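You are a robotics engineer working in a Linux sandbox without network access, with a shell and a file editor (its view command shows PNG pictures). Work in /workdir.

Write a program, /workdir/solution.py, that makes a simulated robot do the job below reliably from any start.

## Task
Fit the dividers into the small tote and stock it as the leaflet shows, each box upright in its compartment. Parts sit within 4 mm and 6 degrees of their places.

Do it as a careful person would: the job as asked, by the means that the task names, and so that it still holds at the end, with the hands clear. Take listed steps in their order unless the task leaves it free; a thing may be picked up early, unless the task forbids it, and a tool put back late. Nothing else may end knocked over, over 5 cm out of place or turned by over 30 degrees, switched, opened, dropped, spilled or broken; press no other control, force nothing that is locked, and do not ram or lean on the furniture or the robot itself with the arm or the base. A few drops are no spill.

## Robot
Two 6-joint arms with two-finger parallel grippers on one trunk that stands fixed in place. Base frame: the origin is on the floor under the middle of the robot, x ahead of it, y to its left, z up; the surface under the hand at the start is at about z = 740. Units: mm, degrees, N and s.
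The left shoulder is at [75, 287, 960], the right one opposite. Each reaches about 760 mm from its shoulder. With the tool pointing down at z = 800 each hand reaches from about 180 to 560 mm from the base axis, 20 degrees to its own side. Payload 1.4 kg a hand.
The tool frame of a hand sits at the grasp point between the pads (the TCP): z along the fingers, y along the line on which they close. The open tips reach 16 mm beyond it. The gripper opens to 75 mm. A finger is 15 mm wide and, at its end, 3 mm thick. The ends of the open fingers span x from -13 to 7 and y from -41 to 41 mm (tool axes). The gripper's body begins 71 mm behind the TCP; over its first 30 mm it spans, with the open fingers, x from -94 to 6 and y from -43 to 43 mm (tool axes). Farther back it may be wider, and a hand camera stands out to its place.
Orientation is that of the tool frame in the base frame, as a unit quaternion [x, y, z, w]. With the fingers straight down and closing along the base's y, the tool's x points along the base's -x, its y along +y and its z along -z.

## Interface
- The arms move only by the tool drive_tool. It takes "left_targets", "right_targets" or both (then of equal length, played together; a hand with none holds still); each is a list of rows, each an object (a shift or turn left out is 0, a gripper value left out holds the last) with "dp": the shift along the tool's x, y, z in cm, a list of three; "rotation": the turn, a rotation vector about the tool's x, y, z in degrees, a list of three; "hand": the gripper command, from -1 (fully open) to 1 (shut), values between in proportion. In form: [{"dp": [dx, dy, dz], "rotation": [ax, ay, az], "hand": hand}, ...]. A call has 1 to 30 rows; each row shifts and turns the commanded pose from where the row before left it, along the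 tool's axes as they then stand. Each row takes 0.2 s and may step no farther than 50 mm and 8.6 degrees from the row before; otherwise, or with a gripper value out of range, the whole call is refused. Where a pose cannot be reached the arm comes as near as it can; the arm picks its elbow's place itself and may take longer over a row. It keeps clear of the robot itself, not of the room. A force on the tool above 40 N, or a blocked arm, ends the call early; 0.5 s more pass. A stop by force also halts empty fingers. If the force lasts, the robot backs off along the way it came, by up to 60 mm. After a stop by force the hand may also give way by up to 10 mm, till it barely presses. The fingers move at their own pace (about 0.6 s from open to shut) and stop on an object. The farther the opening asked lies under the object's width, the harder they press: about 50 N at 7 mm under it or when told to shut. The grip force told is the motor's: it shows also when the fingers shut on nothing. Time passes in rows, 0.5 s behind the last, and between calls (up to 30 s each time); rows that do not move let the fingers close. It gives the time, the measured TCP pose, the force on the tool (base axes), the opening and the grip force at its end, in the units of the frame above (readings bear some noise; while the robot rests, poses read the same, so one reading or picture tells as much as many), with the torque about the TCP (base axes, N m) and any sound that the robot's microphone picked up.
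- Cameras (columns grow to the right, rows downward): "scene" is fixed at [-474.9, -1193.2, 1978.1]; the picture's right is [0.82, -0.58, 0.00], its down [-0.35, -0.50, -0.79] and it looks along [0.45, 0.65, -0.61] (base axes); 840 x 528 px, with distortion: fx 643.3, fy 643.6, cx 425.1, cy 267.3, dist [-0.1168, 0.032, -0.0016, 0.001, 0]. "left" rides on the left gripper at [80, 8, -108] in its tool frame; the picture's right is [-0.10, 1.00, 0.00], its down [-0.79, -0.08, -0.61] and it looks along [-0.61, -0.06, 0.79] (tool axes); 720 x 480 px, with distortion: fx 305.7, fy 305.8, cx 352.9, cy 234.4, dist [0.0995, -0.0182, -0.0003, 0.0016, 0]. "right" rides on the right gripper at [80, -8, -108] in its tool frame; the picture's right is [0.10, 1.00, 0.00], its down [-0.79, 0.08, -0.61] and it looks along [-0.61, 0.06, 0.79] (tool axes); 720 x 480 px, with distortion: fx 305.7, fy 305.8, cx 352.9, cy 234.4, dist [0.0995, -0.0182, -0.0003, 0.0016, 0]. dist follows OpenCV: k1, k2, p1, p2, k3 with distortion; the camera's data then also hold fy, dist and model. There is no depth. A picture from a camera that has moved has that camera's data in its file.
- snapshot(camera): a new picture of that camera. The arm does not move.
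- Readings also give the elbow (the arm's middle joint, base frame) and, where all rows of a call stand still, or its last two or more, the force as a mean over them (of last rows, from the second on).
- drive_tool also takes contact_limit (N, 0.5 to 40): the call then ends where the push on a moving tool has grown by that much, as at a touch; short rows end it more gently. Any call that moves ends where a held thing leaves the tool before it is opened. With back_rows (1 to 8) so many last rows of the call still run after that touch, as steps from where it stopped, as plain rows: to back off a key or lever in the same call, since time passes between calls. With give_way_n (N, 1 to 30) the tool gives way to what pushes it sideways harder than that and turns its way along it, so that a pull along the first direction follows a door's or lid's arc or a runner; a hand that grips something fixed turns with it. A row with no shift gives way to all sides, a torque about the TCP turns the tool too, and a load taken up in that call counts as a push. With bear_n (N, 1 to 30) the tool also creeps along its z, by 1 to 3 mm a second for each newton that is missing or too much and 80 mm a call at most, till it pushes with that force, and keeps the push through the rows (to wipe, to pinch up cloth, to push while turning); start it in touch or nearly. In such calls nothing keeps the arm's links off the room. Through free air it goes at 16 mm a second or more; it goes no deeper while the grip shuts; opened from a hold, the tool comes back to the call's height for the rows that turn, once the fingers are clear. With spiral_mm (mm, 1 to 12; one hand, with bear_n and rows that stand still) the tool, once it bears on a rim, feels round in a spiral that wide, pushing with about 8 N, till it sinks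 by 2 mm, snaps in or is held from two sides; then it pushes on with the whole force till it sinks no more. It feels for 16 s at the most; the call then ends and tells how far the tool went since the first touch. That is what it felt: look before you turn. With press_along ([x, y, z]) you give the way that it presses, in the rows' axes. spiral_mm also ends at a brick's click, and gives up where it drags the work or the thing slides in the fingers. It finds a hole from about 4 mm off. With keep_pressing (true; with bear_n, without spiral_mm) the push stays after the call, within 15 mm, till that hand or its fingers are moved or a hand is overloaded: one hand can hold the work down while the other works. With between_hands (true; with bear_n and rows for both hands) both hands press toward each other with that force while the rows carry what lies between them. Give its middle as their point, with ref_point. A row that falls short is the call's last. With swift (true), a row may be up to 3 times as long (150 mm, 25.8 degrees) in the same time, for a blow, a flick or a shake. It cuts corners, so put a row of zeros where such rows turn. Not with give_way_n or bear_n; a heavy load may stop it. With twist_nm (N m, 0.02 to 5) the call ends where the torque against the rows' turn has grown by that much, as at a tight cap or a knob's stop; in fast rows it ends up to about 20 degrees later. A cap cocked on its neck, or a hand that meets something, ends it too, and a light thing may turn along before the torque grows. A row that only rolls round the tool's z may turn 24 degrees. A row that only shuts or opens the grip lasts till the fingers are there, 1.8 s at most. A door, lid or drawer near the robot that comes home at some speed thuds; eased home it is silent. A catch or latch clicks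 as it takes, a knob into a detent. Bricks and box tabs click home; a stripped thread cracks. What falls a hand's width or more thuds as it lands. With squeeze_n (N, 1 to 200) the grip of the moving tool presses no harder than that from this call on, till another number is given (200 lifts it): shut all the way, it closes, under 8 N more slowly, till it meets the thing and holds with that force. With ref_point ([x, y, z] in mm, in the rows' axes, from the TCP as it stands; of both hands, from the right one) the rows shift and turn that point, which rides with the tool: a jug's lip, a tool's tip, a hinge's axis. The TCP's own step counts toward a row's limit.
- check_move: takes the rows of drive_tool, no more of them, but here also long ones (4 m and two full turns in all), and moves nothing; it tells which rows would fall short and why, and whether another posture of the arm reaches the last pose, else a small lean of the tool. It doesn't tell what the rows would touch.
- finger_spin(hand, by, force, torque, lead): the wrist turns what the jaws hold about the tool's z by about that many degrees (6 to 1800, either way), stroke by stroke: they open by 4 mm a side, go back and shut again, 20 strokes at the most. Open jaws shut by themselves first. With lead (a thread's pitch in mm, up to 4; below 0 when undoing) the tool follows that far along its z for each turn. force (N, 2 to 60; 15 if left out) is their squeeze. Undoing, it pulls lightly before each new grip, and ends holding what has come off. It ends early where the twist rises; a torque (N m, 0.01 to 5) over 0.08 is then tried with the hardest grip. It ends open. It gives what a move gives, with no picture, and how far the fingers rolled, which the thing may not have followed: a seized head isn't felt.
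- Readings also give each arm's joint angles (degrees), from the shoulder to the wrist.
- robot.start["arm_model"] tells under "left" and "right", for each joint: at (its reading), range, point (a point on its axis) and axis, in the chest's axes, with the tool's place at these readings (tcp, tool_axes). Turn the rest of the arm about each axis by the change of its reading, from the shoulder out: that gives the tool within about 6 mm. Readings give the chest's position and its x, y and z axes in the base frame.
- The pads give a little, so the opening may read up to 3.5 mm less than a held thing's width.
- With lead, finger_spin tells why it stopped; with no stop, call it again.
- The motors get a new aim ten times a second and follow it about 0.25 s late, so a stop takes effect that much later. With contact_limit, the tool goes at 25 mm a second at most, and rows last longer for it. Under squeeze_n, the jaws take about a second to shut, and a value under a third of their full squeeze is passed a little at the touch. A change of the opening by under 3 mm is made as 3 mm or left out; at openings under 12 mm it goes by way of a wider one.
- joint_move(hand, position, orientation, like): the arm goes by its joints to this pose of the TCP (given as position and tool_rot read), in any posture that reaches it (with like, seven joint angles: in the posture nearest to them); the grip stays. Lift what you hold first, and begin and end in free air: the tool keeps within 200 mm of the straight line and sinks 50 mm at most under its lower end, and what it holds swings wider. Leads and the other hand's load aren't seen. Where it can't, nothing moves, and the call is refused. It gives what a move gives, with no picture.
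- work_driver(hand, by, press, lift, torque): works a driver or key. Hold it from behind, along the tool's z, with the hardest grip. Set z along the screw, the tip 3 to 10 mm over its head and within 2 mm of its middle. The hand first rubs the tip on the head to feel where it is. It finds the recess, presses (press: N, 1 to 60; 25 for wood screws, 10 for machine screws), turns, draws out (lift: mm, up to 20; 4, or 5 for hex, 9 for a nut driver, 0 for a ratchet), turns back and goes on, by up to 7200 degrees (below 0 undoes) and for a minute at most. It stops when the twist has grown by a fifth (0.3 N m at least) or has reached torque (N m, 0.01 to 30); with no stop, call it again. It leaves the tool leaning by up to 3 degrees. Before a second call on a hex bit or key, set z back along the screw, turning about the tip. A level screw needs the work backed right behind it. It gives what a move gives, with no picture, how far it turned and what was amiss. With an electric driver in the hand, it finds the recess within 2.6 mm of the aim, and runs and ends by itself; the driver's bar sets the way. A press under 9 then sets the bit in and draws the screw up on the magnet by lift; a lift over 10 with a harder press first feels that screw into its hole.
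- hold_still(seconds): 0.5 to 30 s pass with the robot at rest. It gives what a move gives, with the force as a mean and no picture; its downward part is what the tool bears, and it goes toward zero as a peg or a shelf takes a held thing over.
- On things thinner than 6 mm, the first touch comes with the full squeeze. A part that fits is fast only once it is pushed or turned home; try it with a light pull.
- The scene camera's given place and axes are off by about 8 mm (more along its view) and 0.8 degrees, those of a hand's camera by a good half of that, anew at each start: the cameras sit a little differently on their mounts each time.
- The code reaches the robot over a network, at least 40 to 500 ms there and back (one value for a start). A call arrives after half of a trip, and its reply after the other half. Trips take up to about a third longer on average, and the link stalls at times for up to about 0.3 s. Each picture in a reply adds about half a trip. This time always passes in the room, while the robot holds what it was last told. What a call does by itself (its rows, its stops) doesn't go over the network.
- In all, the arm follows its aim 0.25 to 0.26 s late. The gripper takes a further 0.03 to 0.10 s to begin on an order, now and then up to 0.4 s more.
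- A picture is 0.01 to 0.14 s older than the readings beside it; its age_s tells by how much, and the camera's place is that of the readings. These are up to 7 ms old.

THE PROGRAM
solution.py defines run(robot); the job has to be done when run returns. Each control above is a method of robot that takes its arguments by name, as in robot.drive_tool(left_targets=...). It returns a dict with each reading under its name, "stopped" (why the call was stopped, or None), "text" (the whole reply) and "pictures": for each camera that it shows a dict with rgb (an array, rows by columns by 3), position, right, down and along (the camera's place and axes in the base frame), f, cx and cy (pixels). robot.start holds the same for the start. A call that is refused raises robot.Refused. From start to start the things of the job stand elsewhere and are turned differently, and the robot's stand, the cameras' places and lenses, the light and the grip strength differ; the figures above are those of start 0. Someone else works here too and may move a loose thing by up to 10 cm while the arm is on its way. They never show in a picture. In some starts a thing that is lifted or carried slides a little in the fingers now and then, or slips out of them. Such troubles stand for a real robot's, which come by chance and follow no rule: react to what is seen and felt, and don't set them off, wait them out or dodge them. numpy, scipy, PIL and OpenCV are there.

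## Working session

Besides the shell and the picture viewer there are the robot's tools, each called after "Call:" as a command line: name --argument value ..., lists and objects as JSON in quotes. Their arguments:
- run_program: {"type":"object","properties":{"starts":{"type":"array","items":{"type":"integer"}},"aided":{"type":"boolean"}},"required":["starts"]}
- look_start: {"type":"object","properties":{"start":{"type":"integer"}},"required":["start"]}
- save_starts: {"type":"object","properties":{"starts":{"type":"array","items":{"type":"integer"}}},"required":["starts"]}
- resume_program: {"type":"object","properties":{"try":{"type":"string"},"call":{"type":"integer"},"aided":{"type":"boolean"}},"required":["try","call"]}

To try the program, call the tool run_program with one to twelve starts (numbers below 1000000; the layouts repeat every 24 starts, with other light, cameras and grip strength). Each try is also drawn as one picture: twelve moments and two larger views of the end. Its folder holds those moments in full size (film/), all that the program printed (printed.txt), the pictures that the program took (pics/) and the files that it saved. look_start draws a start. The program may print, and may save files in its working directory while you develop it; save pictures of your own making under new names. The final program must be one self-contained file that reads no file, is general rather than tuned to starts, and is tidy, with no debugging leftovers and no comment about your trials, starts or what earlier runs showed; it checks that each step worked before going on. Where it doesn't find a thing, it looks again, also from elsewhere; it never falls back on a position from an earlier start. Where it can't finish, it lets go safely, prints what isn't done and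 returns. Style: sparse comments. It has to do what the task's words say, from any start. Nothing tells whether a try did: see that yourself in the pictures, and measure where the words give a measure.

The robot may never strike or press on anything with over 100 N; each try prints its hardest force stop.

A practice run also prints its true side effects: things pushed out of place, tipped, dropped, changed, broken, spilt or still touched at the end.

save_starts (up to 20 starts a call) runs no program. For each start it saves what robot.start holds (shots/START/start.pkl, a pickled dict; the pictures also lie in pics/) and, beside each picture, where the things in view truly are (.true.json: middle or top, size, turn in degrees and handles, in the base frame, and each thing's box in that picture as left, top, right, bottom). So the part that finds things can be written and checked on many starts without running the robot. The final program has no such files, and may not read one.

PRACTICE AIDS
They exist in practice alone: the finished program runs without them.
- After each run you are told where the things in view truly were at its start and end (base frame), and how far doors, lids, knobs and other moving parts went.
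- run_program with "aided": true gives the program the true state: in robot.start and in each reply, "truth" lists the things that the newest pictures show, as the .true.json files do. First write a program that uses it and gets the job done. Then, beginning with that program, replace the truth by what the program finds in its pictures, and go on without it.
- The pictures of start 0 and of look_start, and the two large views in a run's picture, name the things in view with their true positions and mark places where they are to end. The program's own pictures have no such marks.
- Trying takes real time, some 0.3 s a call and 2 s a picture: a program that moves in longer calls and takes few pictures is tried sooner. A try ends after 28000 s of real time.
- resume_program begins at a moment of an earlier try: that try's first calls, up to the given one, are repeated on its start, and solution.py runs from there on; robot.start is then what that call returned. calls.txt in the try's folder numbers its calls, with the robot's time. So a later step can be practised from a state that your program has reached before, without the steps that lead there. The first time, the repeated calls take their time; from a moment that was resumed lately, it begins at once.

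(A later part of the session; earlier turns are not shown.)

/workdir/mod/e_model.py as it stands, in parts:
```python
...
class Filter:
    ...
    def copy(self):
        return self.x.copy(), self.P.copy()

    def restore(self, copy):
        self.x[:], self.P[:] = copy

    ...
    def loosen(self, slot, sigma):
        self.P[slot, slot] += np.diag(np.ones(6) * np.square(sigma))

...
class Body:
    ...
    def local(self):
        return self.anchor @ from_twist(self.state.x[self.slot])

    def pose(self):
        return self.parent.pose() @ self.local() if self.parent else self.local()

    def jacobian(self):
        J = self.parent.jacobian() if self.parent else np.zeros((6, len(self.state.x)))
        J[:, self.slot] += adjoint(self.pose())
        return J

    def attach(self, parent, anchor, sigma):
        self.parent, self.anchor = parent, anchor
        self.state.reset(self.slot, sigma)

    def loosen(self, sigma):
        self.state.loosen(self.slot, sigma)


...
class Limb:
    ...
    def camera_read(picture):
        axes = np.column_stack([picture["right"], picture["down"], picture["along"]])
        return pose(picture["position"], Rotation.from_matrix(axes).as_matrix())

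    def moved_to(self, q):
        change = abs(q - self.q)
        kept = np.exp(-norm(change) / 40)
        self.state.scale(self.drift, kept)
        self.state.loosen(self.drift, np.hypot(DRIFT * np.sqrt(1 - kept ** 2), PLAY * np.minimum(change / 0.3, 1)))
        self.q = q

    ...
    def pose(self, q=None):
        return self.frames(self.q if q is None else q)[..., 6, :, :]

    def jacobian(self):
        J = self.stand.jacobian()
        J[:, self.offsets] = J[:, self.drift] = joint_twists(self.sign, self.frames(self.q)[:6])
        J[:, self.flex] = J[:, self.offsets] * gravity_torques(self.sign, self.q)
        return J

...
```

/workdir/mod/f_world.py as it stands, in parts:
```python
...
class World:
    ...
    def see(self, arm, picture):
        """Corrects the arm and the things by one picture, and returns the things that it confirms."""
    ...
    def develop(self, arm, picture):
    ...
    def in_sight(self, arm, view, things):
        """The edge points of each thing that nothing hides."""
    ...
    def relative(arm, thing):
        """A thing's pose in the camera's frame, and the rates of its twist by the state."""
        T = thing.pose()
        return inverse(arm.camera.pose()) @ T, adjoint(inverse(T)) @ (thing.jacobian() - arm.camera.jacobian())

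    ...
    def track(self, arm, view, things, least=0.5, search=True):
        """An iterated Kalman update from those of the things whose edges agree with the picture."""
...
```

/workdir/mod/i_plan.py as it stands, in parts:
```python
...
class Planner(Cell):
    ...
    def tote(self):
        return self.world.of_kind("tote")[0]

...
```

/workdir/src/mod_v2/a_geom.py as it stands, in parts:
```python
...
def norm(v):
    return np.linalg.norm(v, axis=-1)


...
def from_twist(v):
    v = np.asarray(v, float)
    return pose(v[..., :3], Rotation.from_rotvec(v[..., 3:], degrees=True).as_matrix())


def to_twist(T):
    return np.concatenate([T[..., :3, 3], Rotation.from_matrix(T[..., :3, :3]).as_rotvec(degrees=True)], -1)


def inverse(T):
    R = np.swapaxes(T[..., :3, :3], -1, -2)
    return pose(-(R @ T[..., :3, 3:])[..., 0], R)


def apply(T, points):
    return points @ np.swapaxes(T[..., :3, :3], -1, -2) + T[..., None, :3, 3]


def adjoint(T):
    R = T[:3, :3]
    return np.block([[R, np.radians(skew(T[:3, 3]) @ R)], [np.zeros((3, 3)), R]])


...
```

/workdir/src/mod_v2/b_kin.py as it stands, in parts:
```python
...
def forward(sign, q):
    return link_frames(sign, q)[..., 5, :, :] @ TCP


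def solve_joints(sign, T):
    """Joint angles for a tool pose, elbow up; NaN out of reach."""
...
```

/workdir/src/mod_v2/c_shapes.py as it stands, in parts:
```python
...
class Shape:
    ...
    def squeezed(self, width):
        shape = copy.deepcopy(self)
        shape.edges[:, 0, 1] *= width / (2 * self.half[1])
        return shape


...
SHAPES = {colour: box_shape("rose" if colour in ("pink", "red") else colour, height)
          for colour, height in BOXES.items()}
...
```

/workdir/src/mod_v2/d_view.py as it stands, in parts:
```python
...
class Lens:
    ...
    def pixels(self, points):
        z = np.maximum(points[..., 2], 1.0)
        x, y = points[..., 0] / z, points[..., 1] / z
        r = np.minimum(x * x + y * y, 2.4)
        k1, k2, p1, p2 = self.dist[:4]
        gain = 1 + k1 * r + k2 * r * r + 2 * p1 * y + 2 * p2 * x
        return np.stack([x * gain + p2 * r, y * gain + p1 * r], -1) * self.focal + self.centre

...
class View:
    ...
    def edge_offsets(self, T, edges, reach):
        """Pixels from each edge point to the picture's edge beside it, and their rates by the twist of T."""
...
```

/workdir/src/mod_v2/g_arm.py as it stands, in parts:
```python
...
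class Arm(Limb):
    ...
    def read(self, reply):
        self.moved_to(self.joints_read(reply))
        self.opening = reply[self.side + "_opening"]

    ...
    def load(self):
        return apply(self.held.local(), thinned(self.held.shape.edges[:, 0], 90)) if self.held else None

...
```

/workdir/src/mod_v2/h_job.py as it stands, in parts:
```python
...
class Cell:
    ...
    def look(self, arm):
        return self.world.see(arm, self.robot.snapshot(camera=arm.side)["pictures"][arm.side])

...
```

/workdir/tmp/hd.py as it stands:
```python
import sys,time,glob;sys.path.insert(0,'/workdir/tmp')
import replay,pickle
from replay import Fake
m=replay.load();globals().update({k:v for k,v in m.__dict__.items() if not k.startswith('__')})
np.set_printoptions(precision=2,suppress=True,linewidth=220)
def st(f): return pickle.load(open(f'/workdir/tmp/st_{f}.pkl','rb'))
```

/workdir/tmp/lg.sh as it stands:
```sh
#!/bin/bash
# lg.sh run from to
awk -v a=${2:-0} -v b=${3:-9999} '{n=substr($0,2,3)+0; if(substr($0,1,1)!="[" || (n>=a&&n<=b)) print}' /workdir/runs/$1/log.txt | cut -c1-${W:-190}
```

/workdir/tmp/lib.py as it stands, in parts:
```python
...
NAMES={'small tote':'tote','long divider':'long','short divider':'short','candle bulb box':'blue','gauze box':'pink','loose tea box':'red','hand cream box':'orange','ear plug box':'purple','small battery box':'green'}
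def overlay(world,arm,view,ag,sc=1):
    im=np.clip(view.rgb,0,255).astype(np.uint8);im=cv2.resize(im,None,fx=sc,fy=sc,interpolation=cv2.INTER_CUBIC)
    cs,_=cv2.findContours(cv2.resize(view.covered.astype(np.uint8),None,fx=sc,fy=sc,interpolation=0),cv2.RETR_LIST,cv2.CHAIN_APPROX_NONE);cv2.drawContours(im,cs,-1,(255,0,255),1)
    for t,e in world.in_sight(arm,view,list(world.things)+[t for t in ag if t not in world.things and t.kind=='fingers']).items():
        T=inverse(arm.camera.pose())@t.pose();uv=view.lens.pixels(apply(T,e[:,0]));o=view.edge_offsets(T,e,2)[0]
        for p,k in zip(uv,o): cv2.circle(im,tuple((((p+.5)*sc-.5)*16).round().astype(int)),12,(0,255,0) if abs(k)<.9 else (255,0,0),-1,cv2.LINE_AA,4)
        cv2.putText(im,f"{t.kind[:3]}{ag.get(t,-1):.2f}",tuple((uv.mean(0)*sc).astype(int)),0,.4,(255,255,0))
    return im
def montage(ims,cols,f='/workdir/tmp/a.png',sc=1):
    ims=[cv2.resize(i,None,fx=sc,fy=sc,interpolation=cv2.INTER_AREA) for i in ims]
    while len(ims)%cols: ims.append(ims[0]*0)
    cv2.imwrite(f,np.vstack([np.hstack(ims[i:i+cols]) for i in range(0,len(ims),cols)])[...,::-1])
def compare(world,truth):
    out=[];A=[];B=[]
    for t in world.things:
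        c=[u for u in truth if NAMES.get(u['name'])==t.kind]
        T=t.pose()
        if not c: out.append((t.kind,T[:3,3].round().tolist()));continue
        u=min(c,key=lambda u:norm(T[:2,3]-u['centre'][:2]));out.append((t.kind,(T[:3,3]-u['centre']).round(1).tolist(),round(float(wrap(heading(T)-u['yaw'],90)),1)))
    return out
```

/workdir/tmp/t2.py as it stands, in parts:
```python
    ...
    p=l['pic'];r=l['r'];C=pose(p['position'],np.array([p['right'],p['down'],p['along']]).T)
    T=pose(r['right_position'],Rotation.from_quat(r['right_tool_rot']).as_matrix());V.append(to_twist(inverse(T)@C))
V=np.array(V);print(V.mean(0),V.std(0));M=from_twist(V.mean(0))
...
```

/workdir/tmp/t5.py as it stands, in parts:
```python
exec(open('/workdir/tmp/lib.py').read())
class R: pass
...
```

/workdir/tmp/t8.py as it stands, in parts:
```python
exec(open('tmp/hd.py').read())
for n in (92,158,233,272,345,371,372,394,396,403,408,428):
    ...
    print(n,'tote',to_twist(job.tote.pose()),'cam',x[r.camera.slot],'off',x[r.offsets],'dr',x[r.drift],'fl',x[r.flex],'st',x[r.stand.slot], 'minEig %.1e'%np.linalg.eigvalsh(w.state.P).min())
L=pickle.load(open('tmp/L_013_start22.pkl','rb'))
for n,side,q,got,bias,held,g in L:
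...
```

```bash
cd /workdir && cat > tmp/t6.py <<'E'
exec(open('tmp/hd.py').read())
src=open('/workdir/tmp/lib.py').read();exec(src[src.index('def overlay'):src.index('def compare')])
job,arm,pic=st('013_start22_408');w=job.world
print(np.sqrt(np.diag(w.state.P[arm.drift,arm.drift])), arm.q)
s=w.see(arm,pic);im=overlay(w,arm,w.view,s,4)
print(w.state.x[arm.drift],arm.q, pic.get('age_s'))
for t in w.things: print(t.kind,t.parent is not None,to_twist(t.local()))
montage([im[0:900,250:2150]],1)
L=pickle.load(open('tmp/L_013_start22.pkl','rb'))
last=None
for n,side,q,got,bias,held,g in L:
    if side=='right' and held is None and n//12!=last:
        last=n//12;A,B=forward(1,q+bias),forward(1,got);print(n,(A-B)[:3,3].round(1),to_twist(A@inverse(B))[3:],end=' | ')
E
OMP_NUM_THREADS=1 python tmp/t6.py
```

```text
[0.19 0.16 0.16 0.16 0.16 0.16] [ 5.46 48.27 60.37 72.7  70.97 75.32]
[-0.13 -0.1   0.02 -0.07  0.01 -0.09] [ 5.54 48.29 60.26 72.84 70.95 75.29] 0.041
purple True [ 0.68 37.51 11.65 -0.05 -0.07 -0.17]
green False [ 249.38 -424.53  782.      0.     -0.01   32.3 ]
blue True [ 67.99 112.39  16.6   -0.2   -0.05  -0.05]
long True [33.46 -0.06 -1.03 -0.1   0.08 89.92]
short True [  0.77 -74.32  -0.74   1.28  -0.08  -0.2 ]
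orange True [ -0.84 110.93  12.6   -0.3   -0.29  -0.29]
green False [ 241.06 -207.11  781.93   -0.19    0.03  -84.87]
short True [ 2.57 74.   -0.71 -0.16  0.05  0.02]
purple False [ 378.16 -411.27  783.     -0.     -0.01  -64.03]
red True [  68.39 -112.33   14.94   -0.05   -0.15   -0.03]
red True [  -0.4  -112.19   14.84   -0.15   -0.03    0.01]
long True [-32.36  -0.42  -0.67  -0.16  -0.02  89.91]
orange False [ 619.94 -267.32  784.      0.      0.     48.64]
leaflet False [630.61  51.74 867.98  -0.04   0.01   5.92]
blue True [69.6  34.13 16.73  0.05  0.   -0.18]
pink True [ 65.96 -37.75  15.88  -0.03  -0.14  -0.22]
tote False [431.17 -23.2  774.8   -0.1    0.09  -0.15]
short True [ 1.    0.25 -0.64  0.68  0.07 -0.13]
15 [-0.1  0.5  1.5] [ 0.15 -0.06  0.15] | 46 [ 0.8 -0.4 -3.3] [-0.02 -0.17 -0.  ] | 226 [ 2.7 -0.9  4.8] [-0.06 -0.81  0.06] | 228 [ 1.5  0.1 -3.1] [ 0.19 -0.05  0.12] | 246 [ 2.3 -3.1 -0.9] [-0.01 -0.06 -0.13] | 261 [ 2.  -0.  -2.5] [0.3  0.21 0.21] | 284 [ 2.1 -2.  -1.6] [-0.1  -0.01  0.  ] | 294 [ 2.4 -2.2 -2. ] [-0.16  0.01  0.31] | 325 [ 2.3 -3.2 -0. ] [-0.28 -0.28  0.28] | 364 [ 1.8 -1.1 -0. ] [-0.16  0.02  0.53] | 373 [ 3.7 -1.5  4.5] [-0.05 -0.54  0.62] | 384 [ 5.2 -2.9  0.8] [-0.09 -0.27  0.41] | 396 [ 6.  -0.5  3.5] [-0.07 -0.26  0.66] | 409 [ 5.1 -1.7  1.6] [-0.34 -0.35  0.38] | 
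```

View /workdir/tmp/a.png

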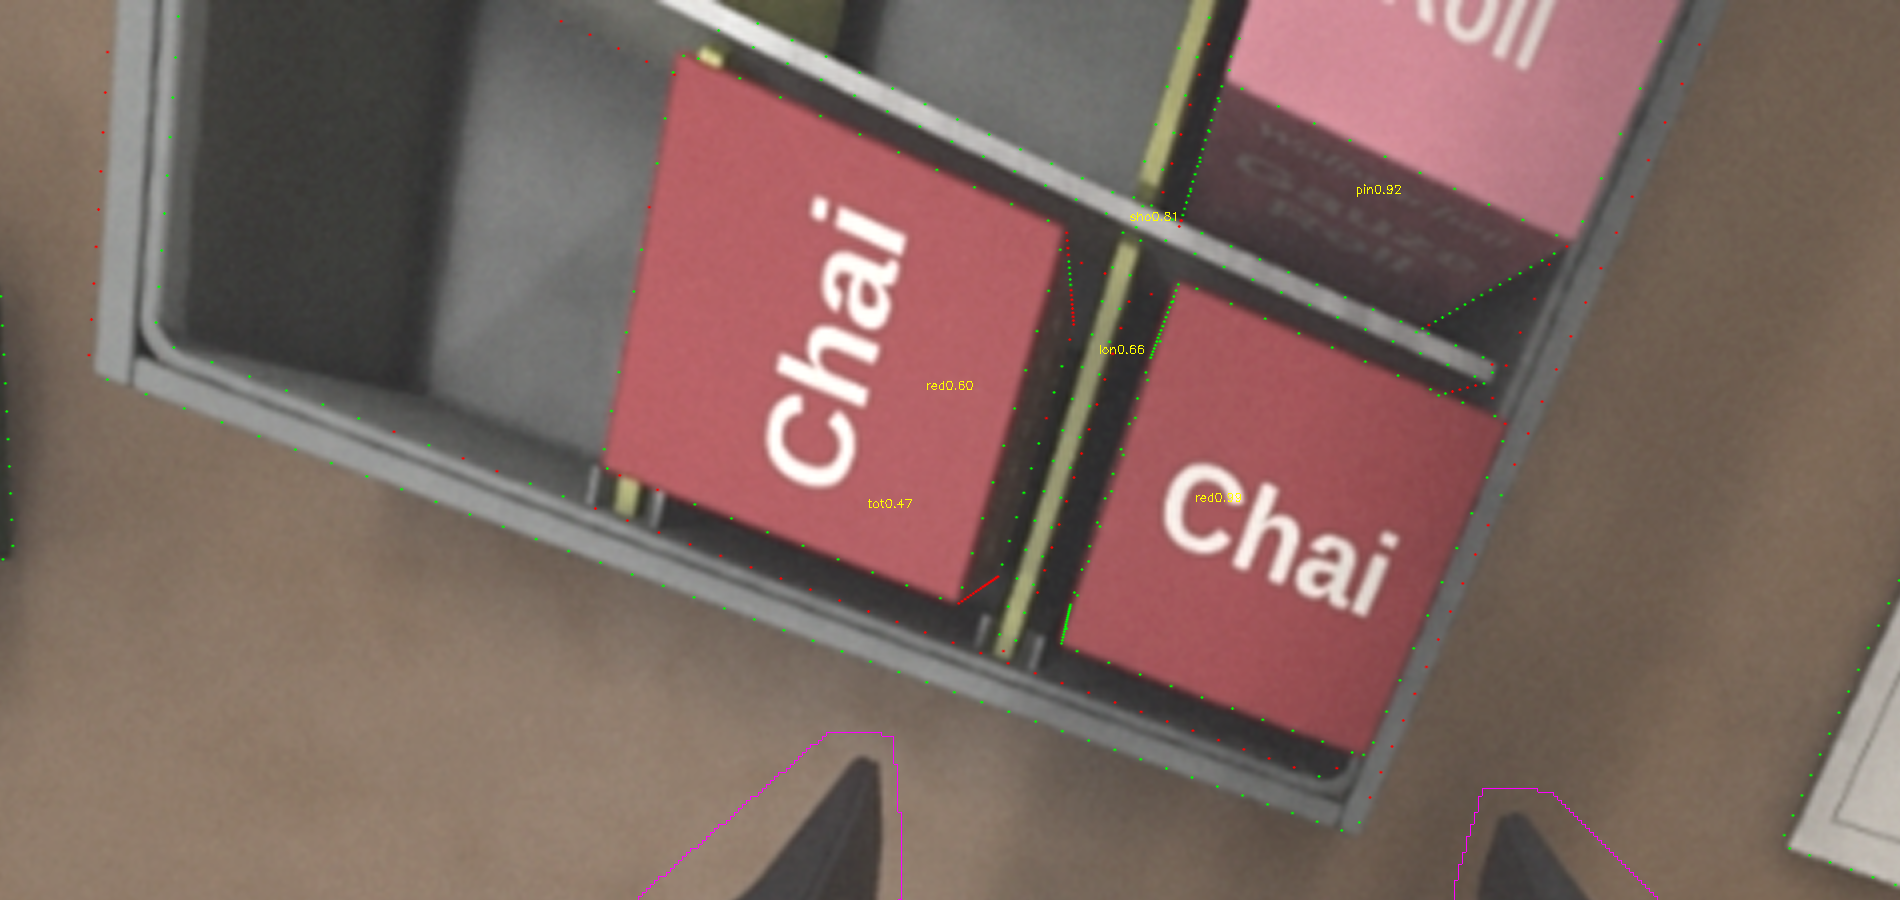

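```bash
cd /workdir && python -c "
import json,glob
t=[t for f in glob.glob('shots/0/pics/*.true.json') for t in json.load(open(f))['things'] if 'tote' in t['name']][0];print(t)"
cat > tmp/t9.py <<'E'
exec(open('tmp/hd.py').read())
rows=[];import os
for f in sorted(glob.glob('tmp/st_01[23]*.pkl')):
    job,arm,pic=pickle.load(open(f,'rb'));w=job.world;tote=job.tote
    for t in w.things:
        t.name=t.kind
        if t.held: t.shape=SHAPES[t.kind].squeezed(arm.opening)
    arm.moved_to(solve_joints(arm.sign, arm.camera_read(pic) @ inverse(arm.camera.anchor)))
    view=w.develop(arm,pic)
    w.state.loosen(arm.drift,0.3)
    sh=w.track(arm,view,w.things)
    e=w.in_sight(arm,view,[tote]).get(tote)
    if e is None or sh.get(tote,0)<.4: continue
    T=inverse(arm.camera.pose())@tote.pose();eye=inverse(T)[:3,3]
    for ax,s,half in ((0,1,105),(0,-1,105),(1,1,155),(1,-1,155)):
        p=e[(abs(e[:,0,ax]-s*half)<.1),0]
        pin=e[(abs(e[:,0,ax]-s*(half-8))<.1)&(abs(e[:,1,ax])<.1),0]
        if len(p)<6 or len(pin)<6: continue
        p=np.array([q for q in p if abs(pin[:,1-ax]-q[1-ax]).min()<3 and norm(q-eye)<300])
        if len(p)<6: continue
        d=np.arange(-14,5,.1);n=np.eye(3)[ax]*s
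        uv=arm.lens.pixels(apply(T,(p[:,None]+d[:,None]*n).reshape(-1,3))).reshape(len(p),-1,2).astype(np.float32)
        prof=np.median(cv2.remap(view.rgb,uv,None,cv2.INTER_CUBIC),0)
        slope=((eye-p.mean(0))@n)/(eye[2]-35)
        rows.append((slope,prof,norm(p-eye).mean(),ax,s,os.path.basename(f)[3:-4]))
rows.sort(key=lambda r:r[0]);pickle.dump(rows,open('tmp/rim.pkl','wb'))
im=np.zeros((len(rows)*14,1300,3),np.uint8)
for k,(sl,prof,dist,ax,s,f) in enumerate(rows):
    im[k*14:k*14+13,:950]=np.clip(np.repeat(prof,5,0)*1.4,0,255)[None]
    cv2.putText(im,f'{sl:.2f} d{dist:.0f} {"xy"[ax]}{s} {f}',(955,k*14+11),0,.4,(255,255,255))
for x in (-8,0): im[:,int((x+14)*50)]=(255,0,0)
cv2.imwrite('tmp/a.png',im[...,::-1]);print(len(rows))
E
OMP_NUM_THREADS=1 python tmp/t9.py
```

```text
{'name': 'small tote', 'centre': [454.0, -41.0, 775.0], 'size': [310.0, 210.0, 70.0], 'yaw': 90.0, 'tilt': 0, 'foot_top_z': [740.0, 810.0], 'box': [417, 245, 523, 330]}
59
```

View /workdir/tmp/a.png

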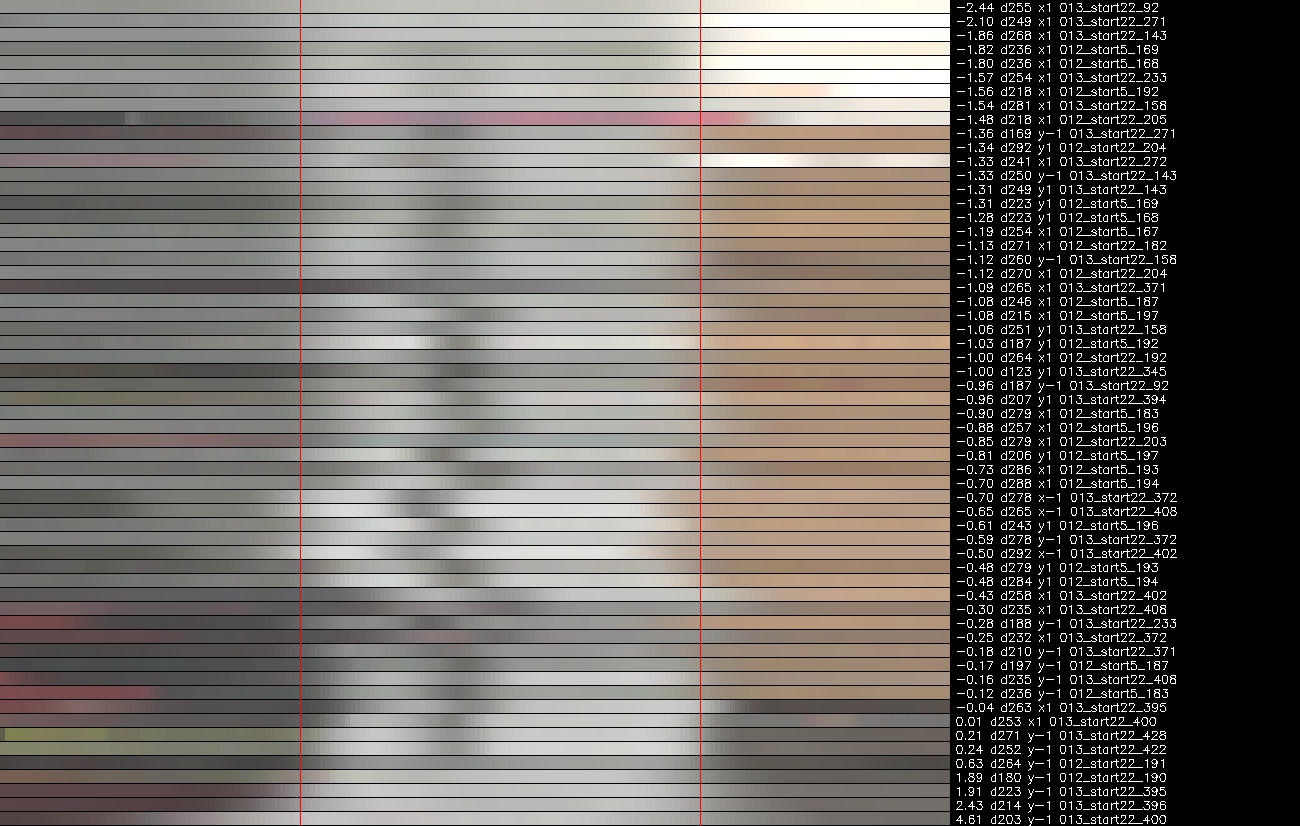

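```bash
cd /workdir && cat > tmp/t6.py <<'E'
exec(open('tmp/hd.py').read())
src=open('/workdir/tmp/lib.py').read();exec(src[src.index('def overlay'):src.index('def compare')])
job,arm,pic=st('013_start22_271');w=job.world
s=w.see(arm,pic);im=overlay(w,arm,w.view,s,3)
b=arm.held
J=adjoint(inverse(b.pose()))@(b.jacobian()-job.tote.jacobian())
print(to_twist(inverse(job.tote.pose())@b.pose()),np.sqrt(np.diag(J@w.state.P@J.T)))
montage([im[0:1100,200:2000]],1)
d=pickle.load(open('runs/013_start22/log.pkl','rb'));n=0
for name,k,r in d['calls']:
    n+=name=='snapshot'
    if 266<=n<=270 and name!='snapshot': print(n+2,len(k.get('right_targets',[])),r['right_position'],r['right_contact_force'],r['right_opening'],r['right_joint angles'])
E
OMP_NUM_THREADS=1 python tmp/t6.py
```

```text
[ 65.16 -37.35  21.48   0.11  -0.06  -0.35] [0.29 0.1  0.14 0.09 0.16 0.21]
268 8 [505.6, -48.8, 903.2] [-2.3, -0.9, -2.2] 49.8 [32.3, 39.1, 0.0, 71.6, 42.0, 105.2, 24.7]
269 12 [508.1, -47.3, 880.7] [1.3, 1.6, 0.6] 49.8 [32.3, 40.3, 0.0, 74.9, 37.2, 105.2, 24.8]
270 12 [506.9, -46.4, 837.1] [-0.4, 0.3, -0.2] 49.8 [32.5, 42.9, 0.0, 80.7, 28.6, 105.5, 25.2]
271 9 [507.7, -45.9, 833.7] [-3.0, -1.4, -0.2] 49.8 [32.5, 43.2, 0.0, 81.1, 27.6, 105.5, 24.9]
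271 2 [508.6, -45.7, 834.5] [-3.6, -2.3, -0.3] 74.6 [32.5, 43.2, 0.0, 81.0, 27.6, 105.4, 24.8]
271 4 [509.1, -46.3, 858.7] [-1.7, -1.3, -1.4] 74.6 [32.4, 41.3, 0.0, 78.6, 31.7, 105.4, 24.8]
271 2 [511.2, -45.7, 881.2] [-2.7, -1.5, -1.9] 74.6 [32.4, 40.7, 0.0, 74.4, 36.7, 105.4, 24.8]
272 14 [527.3, -20.8, 902.6] [3.6, 0.8, 1.3] 74.6 [18.8, 54.1, 0.0, 53.0, 59.5, 63.6, 89.6]
```

View /workdir/tmp/a.png

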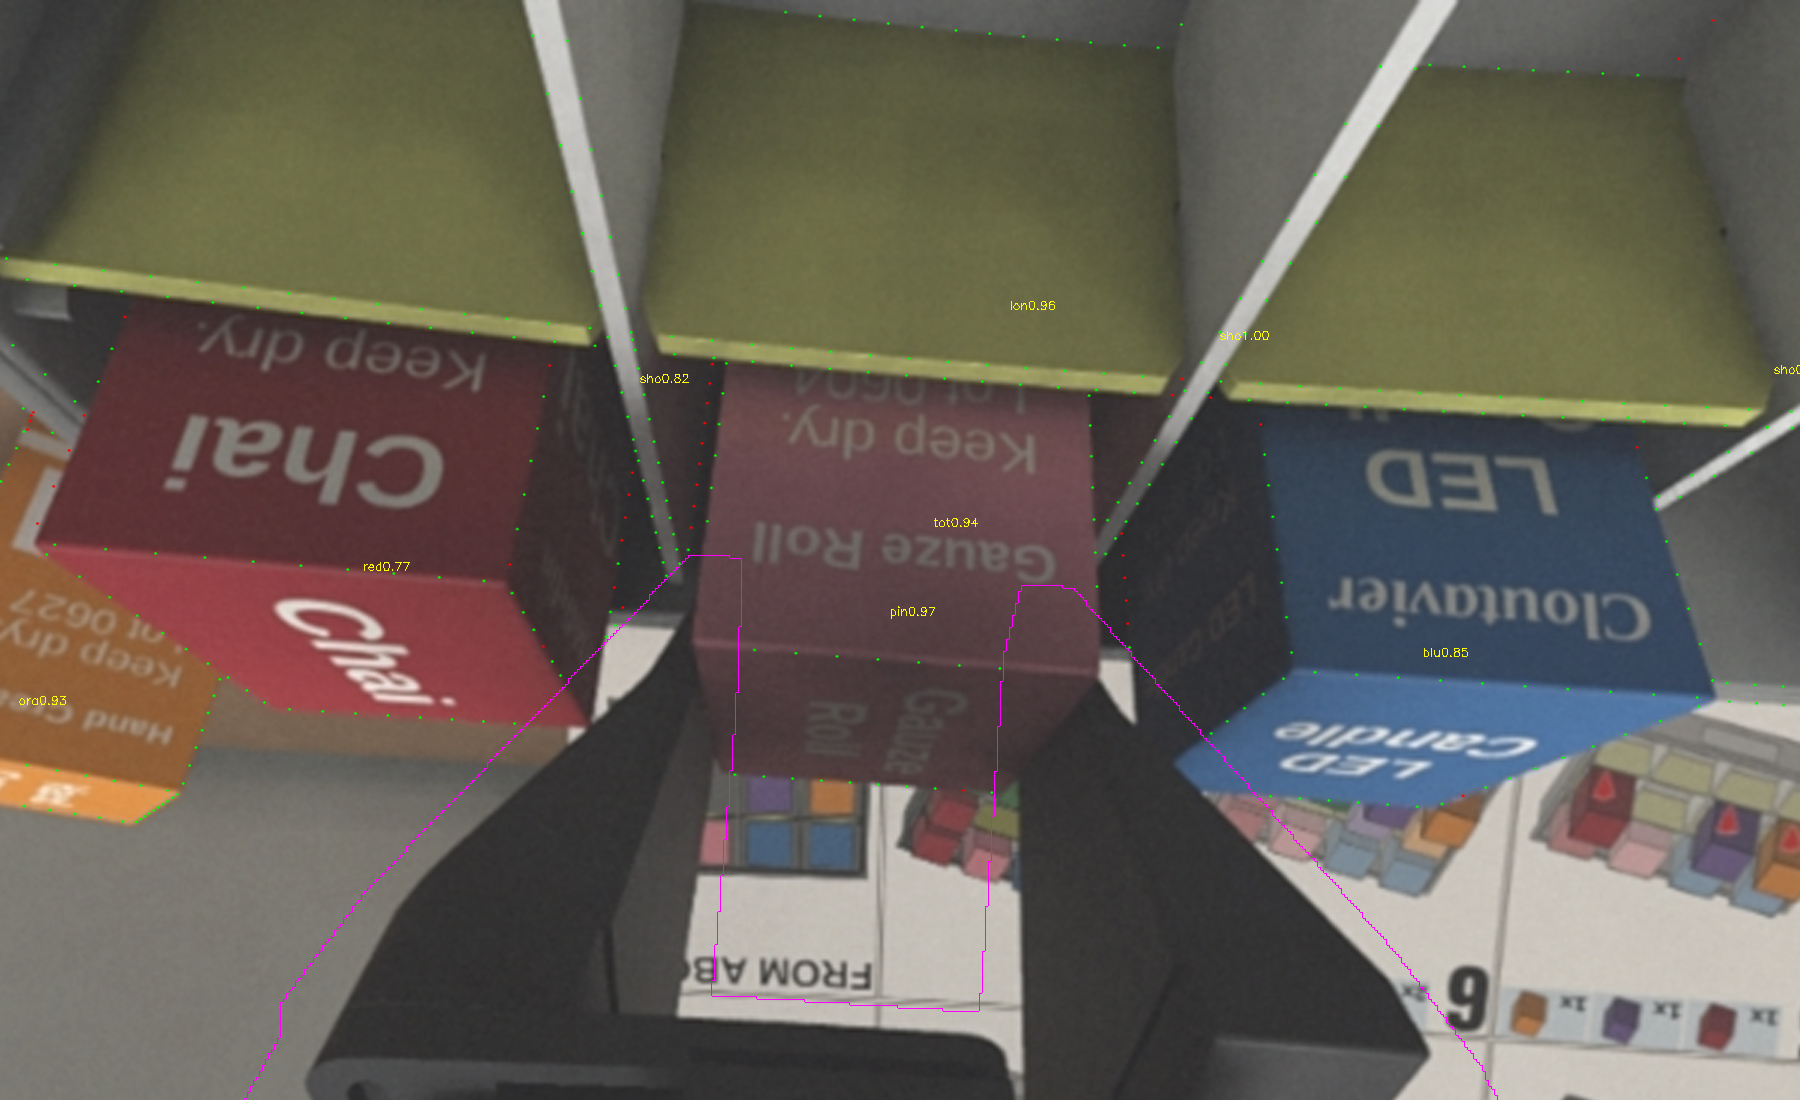

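```bash
cd /workdir && cat > tmp/t6.py <<'E'
exec(open('tmp/hd.py').read())
job,arm,pic=st('013_start22_271');w=job.world
d=pickle.load(open('runs/013_start22/log.pkl','rb'));pics=[None]*3;ops=[None]*3
for name,k,r in d['calls']:
    if name=='snapshot': pics.append(r['pictures'][k['camera']]);ops.append(r[k['camera']+'_opening'])
b=arm.held;base=w.state.copy();L0=b.local()
def fit(n,kind,L,width):
    b.shape=SHAPES[kind].squeezed(width);arm.opening=ops[n]
    arm.moved_to(solve_joints(arm.sign, arm.camera_read(pics[n]) @ inverse(arm.camera.anchor)))
    view=w.develop(arm,pics[n]);b.attach(arm,L,(3,1,3,1,2,1));w.things=[b]
    for _ in range(2): w.track(arm,view,[b],.3,search=False);b.attach(arm,b.local(),(3,1,3,1,2,1))
    e=w.in_sight(arm,view,[b])[b];o,sl=view.edge_offsets(w.relative(arm,b)[0],e,2);ok=abs(o)<1
    # width as a seventh unknown
    dw=sl[:,1]*np.sign(e[:,0,1])*(abs(e[:,1,1])<.5)/2
    A=np.column_stack([sl,dw])[ok];H=A.T@A+np.diag([.01,.1,.01,.1,.1,.1,0]);x=np.linalg.solve(H,A.T@o[ok])
    return len(e),ok.mean().round(2),'dw %.2f +- %.2f'%(x[6],np.sqrt(np.linalg.inv(H)[6,6])*o[ok].std()),to_twist(inverse(b.local()))[[0,2,4]]
for n,kind,tw in ((231,'red',(0,0,37.6,0,135.7,0)),(232,'red',(0,0,37.6,0,135.7,0)),(249,'blue',(-1.1,0,40.3,0,142.6,0)),(250,'blue',(-1.1,0,40.3,0,142.6,0)),(264,'pink',(-1.2,0,39.4,0,150.3,0)),(265,'pink',(-1.2,0,39.4,0,150.3,0)),(266,'pink',(-1.2,0,39.4,0,150.3,0)),(270,'pink',(-1.2,0,39.4,0,150.3,0)),(271,'pink',(-1.2,0,39.4,0,150.3,0)),(421,'red',(-1.3,0,39.5,0,-170,0))):
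    for dwid in (0,1):
        w.state.restore(base);print(n,kind,ops[n],dwid,*fit(n,kind,inverse(from_twist(tw)),ops[n]+dwid))
print(to_twist(inverse(L0)))
E
OMP_NUM_THREADS=1 python tmp/t6.py
```

```text
Traceback (most recent call last):
  File "/workdir/tmp/t6.py", line 5, in <module>
    if name=='snapshot': pics.append(r['pictures'][k['camera']]);ops.append(r[k['camera']+'_opening'])
                                                                            ~^^^^^^^^^^^^^^^^^^^^^^^^
KeyError: 'right_opening'
```

```bash
cd /workdir && sed -i "s/    if name=='snapshot': pics.append(r\['pictures'\]\[k\['camera'\]\]);ops.append(r\[k\['camera'\]+'_opening'\])/    if name=='snapshot': pics.append(r['pictures'][k['camera']]);ops.append(op)\n    else: op=r['right_opening']/" tmp/t6.py && OMP_NUM_THREADS=1 python tmp/t6.py
```

```text
231 red 50.8 0 51 0.92 dw 0.19 +- 0.03 [ -0.93  37.86 135.73]
231 red 50.8 1 56 0.79 dw 1.22 +- 0.29 [ -2.91  38.12 135.78]
232 red 50.8 0 51 1.0 dw 0.23 +- 0.05 [ -0.95  37.87 135.72]
232 red 50.8 1 50 0.78 dw 0.08 +- 0.06 [ -1.31  37.95 135.65]
249 blue 50.2 0 60 0.95 dw 0.39 +- 0.06 [ -1.21  40.3  142.62]
249 blue 50.2 1 59 0.86 dw -0.42 +- 0.10 [ -2.38  40.7  142.44]
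250 blue 50.2 0 60 0.95 dw 0.32 +- 0.06 [ -1.14  40.33 142.6 ]
250 blue 50.2 1 59 0.88 dw -0.30 +- 0.09 [ -2.37  40.71 142.39]
264 pink 49.8 0 61 0.9 dw 0.12 +- 0.07 [ -1.23  39.42 150.45]
264 pink 49.8 1 60 0.78 dw -0.53 +- 0.11 [ -2.39  39.94 150.41]
265 pink 49.8 0 61 0.84 dw 0.31 +- 0.06 [ -1.15  39.46 150.56]
265 pink 49.8 1 61 0.92 dw -0.39 +- 0.08 [ -1.81  39.83 150.35]
266 pink 49.8 0 62 0.97 dw 0.41 +- 0.08 [ -1.07  39.46 150.58]
266 pink 49.8 1 60 0.85 dw -0.45 +- 0.08 [ -1.86  39.85 150.38]
270 pink 49.8 0 62 0.94 dw -0.34 +- 0.06 [ -0.31  39.25 150.18]
270 pink 49.8 1 61 0.82 dw -0.12 +- 0.11 [ -2.    39.86 150.53]
271 pink 49.8 0 62 0.5 dw -0.07 +- 0.58 [ -0.56  39.23 150.5 ]
271 pink 49.8 1 62 0.5 dw -0.28 +- 0.63 [ -2.44  40.   150.84]
421 red 50.8 0 66 0.97 dw -0.26 +- 0.07 [  -1.34   39.42 -169.95]
421 red 50.8 1 66 0.98 dw -0.24 +- 0.06 [  -1.74   40.18 -169.45]
[ -1.37  -0.31  39.13   0.82 149.45  -0.02]
```

```bash
cd /workdir && (W=130 tmp/lg.sh 013_start22 78 92; W=130 tmp/lg.sh 013_start22 126 158;  W=130 tmp/lg.sh 013_start22 337 345) | grep -v -E " see " | awk '/ends/{e=$0;getline; print e, "|", $3; next} {print}'
```

```text
[ 78] hold 2.0 [  7.76  -1.05  16.49  -0.93 145.53   1.06]
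[ 79] hold 2.0 [  8.13  -1.25  15.43  -0.83 146.03   1.14]
[ 79] watch 0.36 [1 1 0 1 1 1 1 1 1 1]
[ 80]         review short 0.04 0.0 83 0.04 0.0 [-0.  0.  0. -0.  0. -0.] False
[ 80]         review orange 0.18 0.0 79 0.72 0.54 [-0.  -2.   0.   0.   0.   0.4] False
[ 81]         review short 0.03 0.01 101 0.03 0.01 [-0.  0.  0. -0.  0. -0.] False
[ 81]         review orange 0.22 0.0 79 0.79 0.67 [-0.1 -2.1  0.   0.   0.   0.5] True
[ 82]         review blue 0.57 0.46 63 0.57 0.46 [ 0. -0.  0.  0.  0. -0.] False
[ 82] ends (78, 7, -2) [-0.16  0.03 -2.2  -0.1  -0.62 -1.48] | steer
[ 83]         review short 0.04 0.01 100 0.04 0.01 [-0.  0.  0. -0.  0. -0.] False
[ 84]         review blue 0.65 0.45 51 0.65 0.45 [ 0. -0.  0.  0.  0. -0.] False
[ 84] ends (67, 7, -2) [ 0.24  1.49 -1.17  0.29  2.1  -0.52] | steer
[ 85]         review short 0.06 0.03 100 0.06 0.03 [-0.  0.  0. -0.  0. -0.] False
[ 86] ends (67, 7, -2) [-2.87  0.71  2.04 -2.76  0.93  3.42] | steer
[ 87]         review short 0.05 0.04 100 0.05 0.04 [-0.  0.  0. -0.  0. -0.] False
[ 88]         review blue 0.62 0.42 52 0.62 0.42 [ 0. -0.  0.  0.  0. -0.] False
[ 88] ends (67, 7, 0.5) [-3.23  0.84 -0.35 -3.13  2.06  0.96] | steer
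[ 89]         review short 0.05 0.03 99 0.05 0.03 [-0.  0.  0. -0.  0. -0.] False
[ 90]         review blue 0.59 0.46 59 0.59 0.46 [ 0. -0.  0.  0.  0. -0.] False
[ 90] ends (67, 7, 0.5) [-1.37  1.02 -0.44 -1.29  0.93  0.57] | steer
[ 91]         review short 0.06 0.01 103 0.06 0.01 [-0.  0.  0. -0.  0. -0.] False
[ 92]         review blue 0.6 0.23 53 0.81 0.66 [ 0.9 -0.9  0.   0.   0.   1.4] True
[ 92] ends (56, 0, 0) [-8.41  0.99 10.28 -8.17  0.81 19.88] | steer
[ 92] RETRY the short divider does not go into its slots
[126] hold 2.0 [-11.67  -1.64   8.73  -1.95 158.92   0.98]
[127] hold 2.0 [ -9.38  -1.74   6.12  -1.75 161.1    1.14]
[128] hold 2.0 [ -6.82  -0.87   2.45  -0.6  165.01   5.13]
[128] watch 0.34 [1 1 0 1 1 1 1 1 1 1]
[129]         review short 0.02 0.0 49 0.02 0.0 [-0.  0.  0. -0.  0. -0.] False
[130]         review short 0.08 0.04 79 0.08 0.04 [-0.  0.  0. -0.  0. -0.] False
[131]         review short 0.53 0.2 90 0.83 0.3 [-0.1 -0.4  0.1 -0.2 -0.4 -0.4] False
[131] ends (78, 7, -2) [-1.23 -1.32 -4.7  -1.08 -2.1  -2.78] | 1.88
[132]         review short 0.12 0.02 66 0.12 0.02 [-0.  0.  0. -0.  0. -0.] False
[133]         review short 0.62 0.2 89 0.83 0.3 [-0.1 -0.5  0.2 -0.3 -0.3 -0.4] False
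[133] ends (78, 7, -2) [-1.47 -1.64 -0.24 -1.29 -1.92  1.97] | 1.28
[134]         review short 0.09 0.0 68 0.09 0.0 [-0.  0.  0. -0.  0. -0.] False
[135]         review short 0.7 0.1 88 0.85 0.5 [-0.1 -0.8  0.1 -0.5 -0.3 -0.4] False
[135] ends (78, 7, -2) [-2.31 -1.74 -0.36 -2.09 -2.13  2.37] | 1.92
[136]         review short 0.07 0.03 61 0.07 0.03 [-0.  0.  0. -0.  0. -0.] False
[137] ends (78, 7, -2) [-2.09 -1.92  3.13 -1.97 -1.5   4.69] | 1.88
[138]         review short 0.08 0.0 75 0.08 0.0 [-0.  0.  0. -0.  0. -0.] False
[139]         review short 0.82 0.3 90 0.82 0.3 [-0.1 -0.4  0.3 -0.1 -0.3 -0.3] False
[139] ends (78, 7, -2) [-2.33 -2.1  -1.39 -2.19 -1.6   0.44] | 1.94
[140]         review short 0.11 0.05 61 0.11 0.05 [-0.  0.  0. -0.  0. -0.] False
[141]         review short 0.82 0.27 92 0.86 0.55 [-0.1 -0.8  0.3 -1.  -0.3 -0.3] False
[141] ends (78, 7, -2) [-2.15 -2.08  0.84 -2.   -1.44  2.75] | 1.79
[142]         review short 0.08 0.04 74 0.08 0.04 [-0.  0.  0. -0.  0. -0.] False
[143] ends (67, 7, -2) [-4.49 -2.19  8.19 -4.06 -2.91 13.1 ] | 4.37
[143] RETRY the short divider does not go into its slots
[144] hold 2.0 [ -7.97  -0.77  -1.43  -0.37 168.1    5.61]
[145] hold 2.0 [ -8.05  -0.77  -1.68  -0.35 168.32   5.65]
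[145] watch 0.33 [1 1 0 1 1 1 1 1 1 1]
[146]         review short 0.05 0.03 88 0.05 0.03 [-0.  0.  0. -0.  0. -0.] False
[147]         review short 0.02 0.02 101 0.02 0.02 [-0.  0.  0. -0.  0. -0.] False
[148] ends (78, 7, -2) [-3.71 -1.48  5.63 -3.43 -1.74  8.98] | 3.59
[149]         review short 0.07 0.03 101 0.78 0.71 [  2.    0.  -22.5   0.2  -1.8  -0. ] True
[150] ends (78, 7, -2) [ -8.39  -2.11 -24.35  -7.51  -1.31 -15.28] | 9.74
[152] ends (78, 7, -2) [ 2.08  3.7  -4.41  1.87  4.2  -7.65] | 3.06
[154] ends (78, 7, -2) [-0.02  2.23 -4.03 -0.16  2.28 -6.22] | 2.49
[156] ends (78, 7, -2) [ 0.89  2.32 -6.14  0.73  2.77 -8.59] | 3.44
[158] ends (78, 7, -2) [ 1.76  2.51 -4.7   1.6   2.37 -7.24] | 2.9
[158] RETRY the short divider does not go into its slots
[337]         review red 0.77 0.3 31 0.77 0.3 [ 0.  -0.1  0.   0.   0.  -0.2] False
[337] steer 1.11 [ 1.79 -1.93  0.04  0.39  0.27 -0.28]
[338]         review tote 0.56 0.56 32 0.56 0.56 [ 0. -0.  0.  0.  0.  0.] False
[338]         review tote 0.56 0.56 32 0.56 0.56 [ 0. -0.  0.  0.  0.  0.] False
[338]         review blue 0.67 0.31 54 0.83 0.73 [0.1 0.5 0.  0.  0.  1.6] True
[338] steer 1.37 [ 0.57 -3.18 -3.85  0.4   0.42 -0.15]
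[339]         review tote 0.56 0.56 32 0.56 0.56 [ 0. -0.  0.  0.  0.  0.] False
[339]         review tote 0.56 0.56 32 0.56 0.56 [ 0. -0.  0.  0.  0.  0.] False
[339] steer 1.34 [ 1.29 -2.97 -3.48  0.36  0.28 -0.12]
[340]         review tote 0.61 0.59 33 0.59 0.59 [ 0. -0.  0.  0.  0.  0.] False
[340]         review tote 0.61 0.59 33 0.59 0.59 [ 0. -0.  0.  0.  0.  0.] False
[340] steer 1.2 [ 1.91 -2.47 -2.24  0.22  0.16 -0.12]
[341]         review tote 0.64 0.64 42 0.67 0.67 [ 0. -0.  0.  0.  0.  0.] False
[341]         review tote 0.64 0.64 42 0.67 0.67 [-0. -0.  0.  0.  0.  0.] False
[341] steer 1.72 [ 0.46 -1.3  -2.83  0.3   0.25 -0.12]
[342] steer 1.46 [ 0.67 -1.55 -2.05  0.3   0.17 -0.06]
[343]         review tote 0.58 0.58 43 0.58 0.58 [ 0. -0.  0.  0.  0.  0.] False
[343]         review tote 0.58 0.58 43 0.58 0.58 [ 0. -0.  0.  0.  0.  0.] False
[343] steer 2.01 [ 2.47 -1.76 -0.81  0.39  0.22 -0.21]
[344]         review tote 0.6 0.6 43 0.58 0.58 [0. 0. 0. 0. 0. 0.] False
[344]         review tote 0.6 0.6 43 0.58 0.58 [0. 0. 0. 0. 0. 0.] False
[344] steer 2.47 [ 3.23 -1.98 -0.55  0.47  0.45 -0.41]
[345]         review tote 0.62 0.62 42 0.67 0.67 [-0.1 -0.   0.   0.   0.   0. ] False
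[345]         review tote 0.62 0.62 42 0.67 0.67 [-0.1 -0.   0.   0.   0.   0. ] False
[345] steer 3.01 [ 5.11 -3.29  0.87  0.71  0.54 -0.42]
[345] RETRY the orange box does not go down to its place
```

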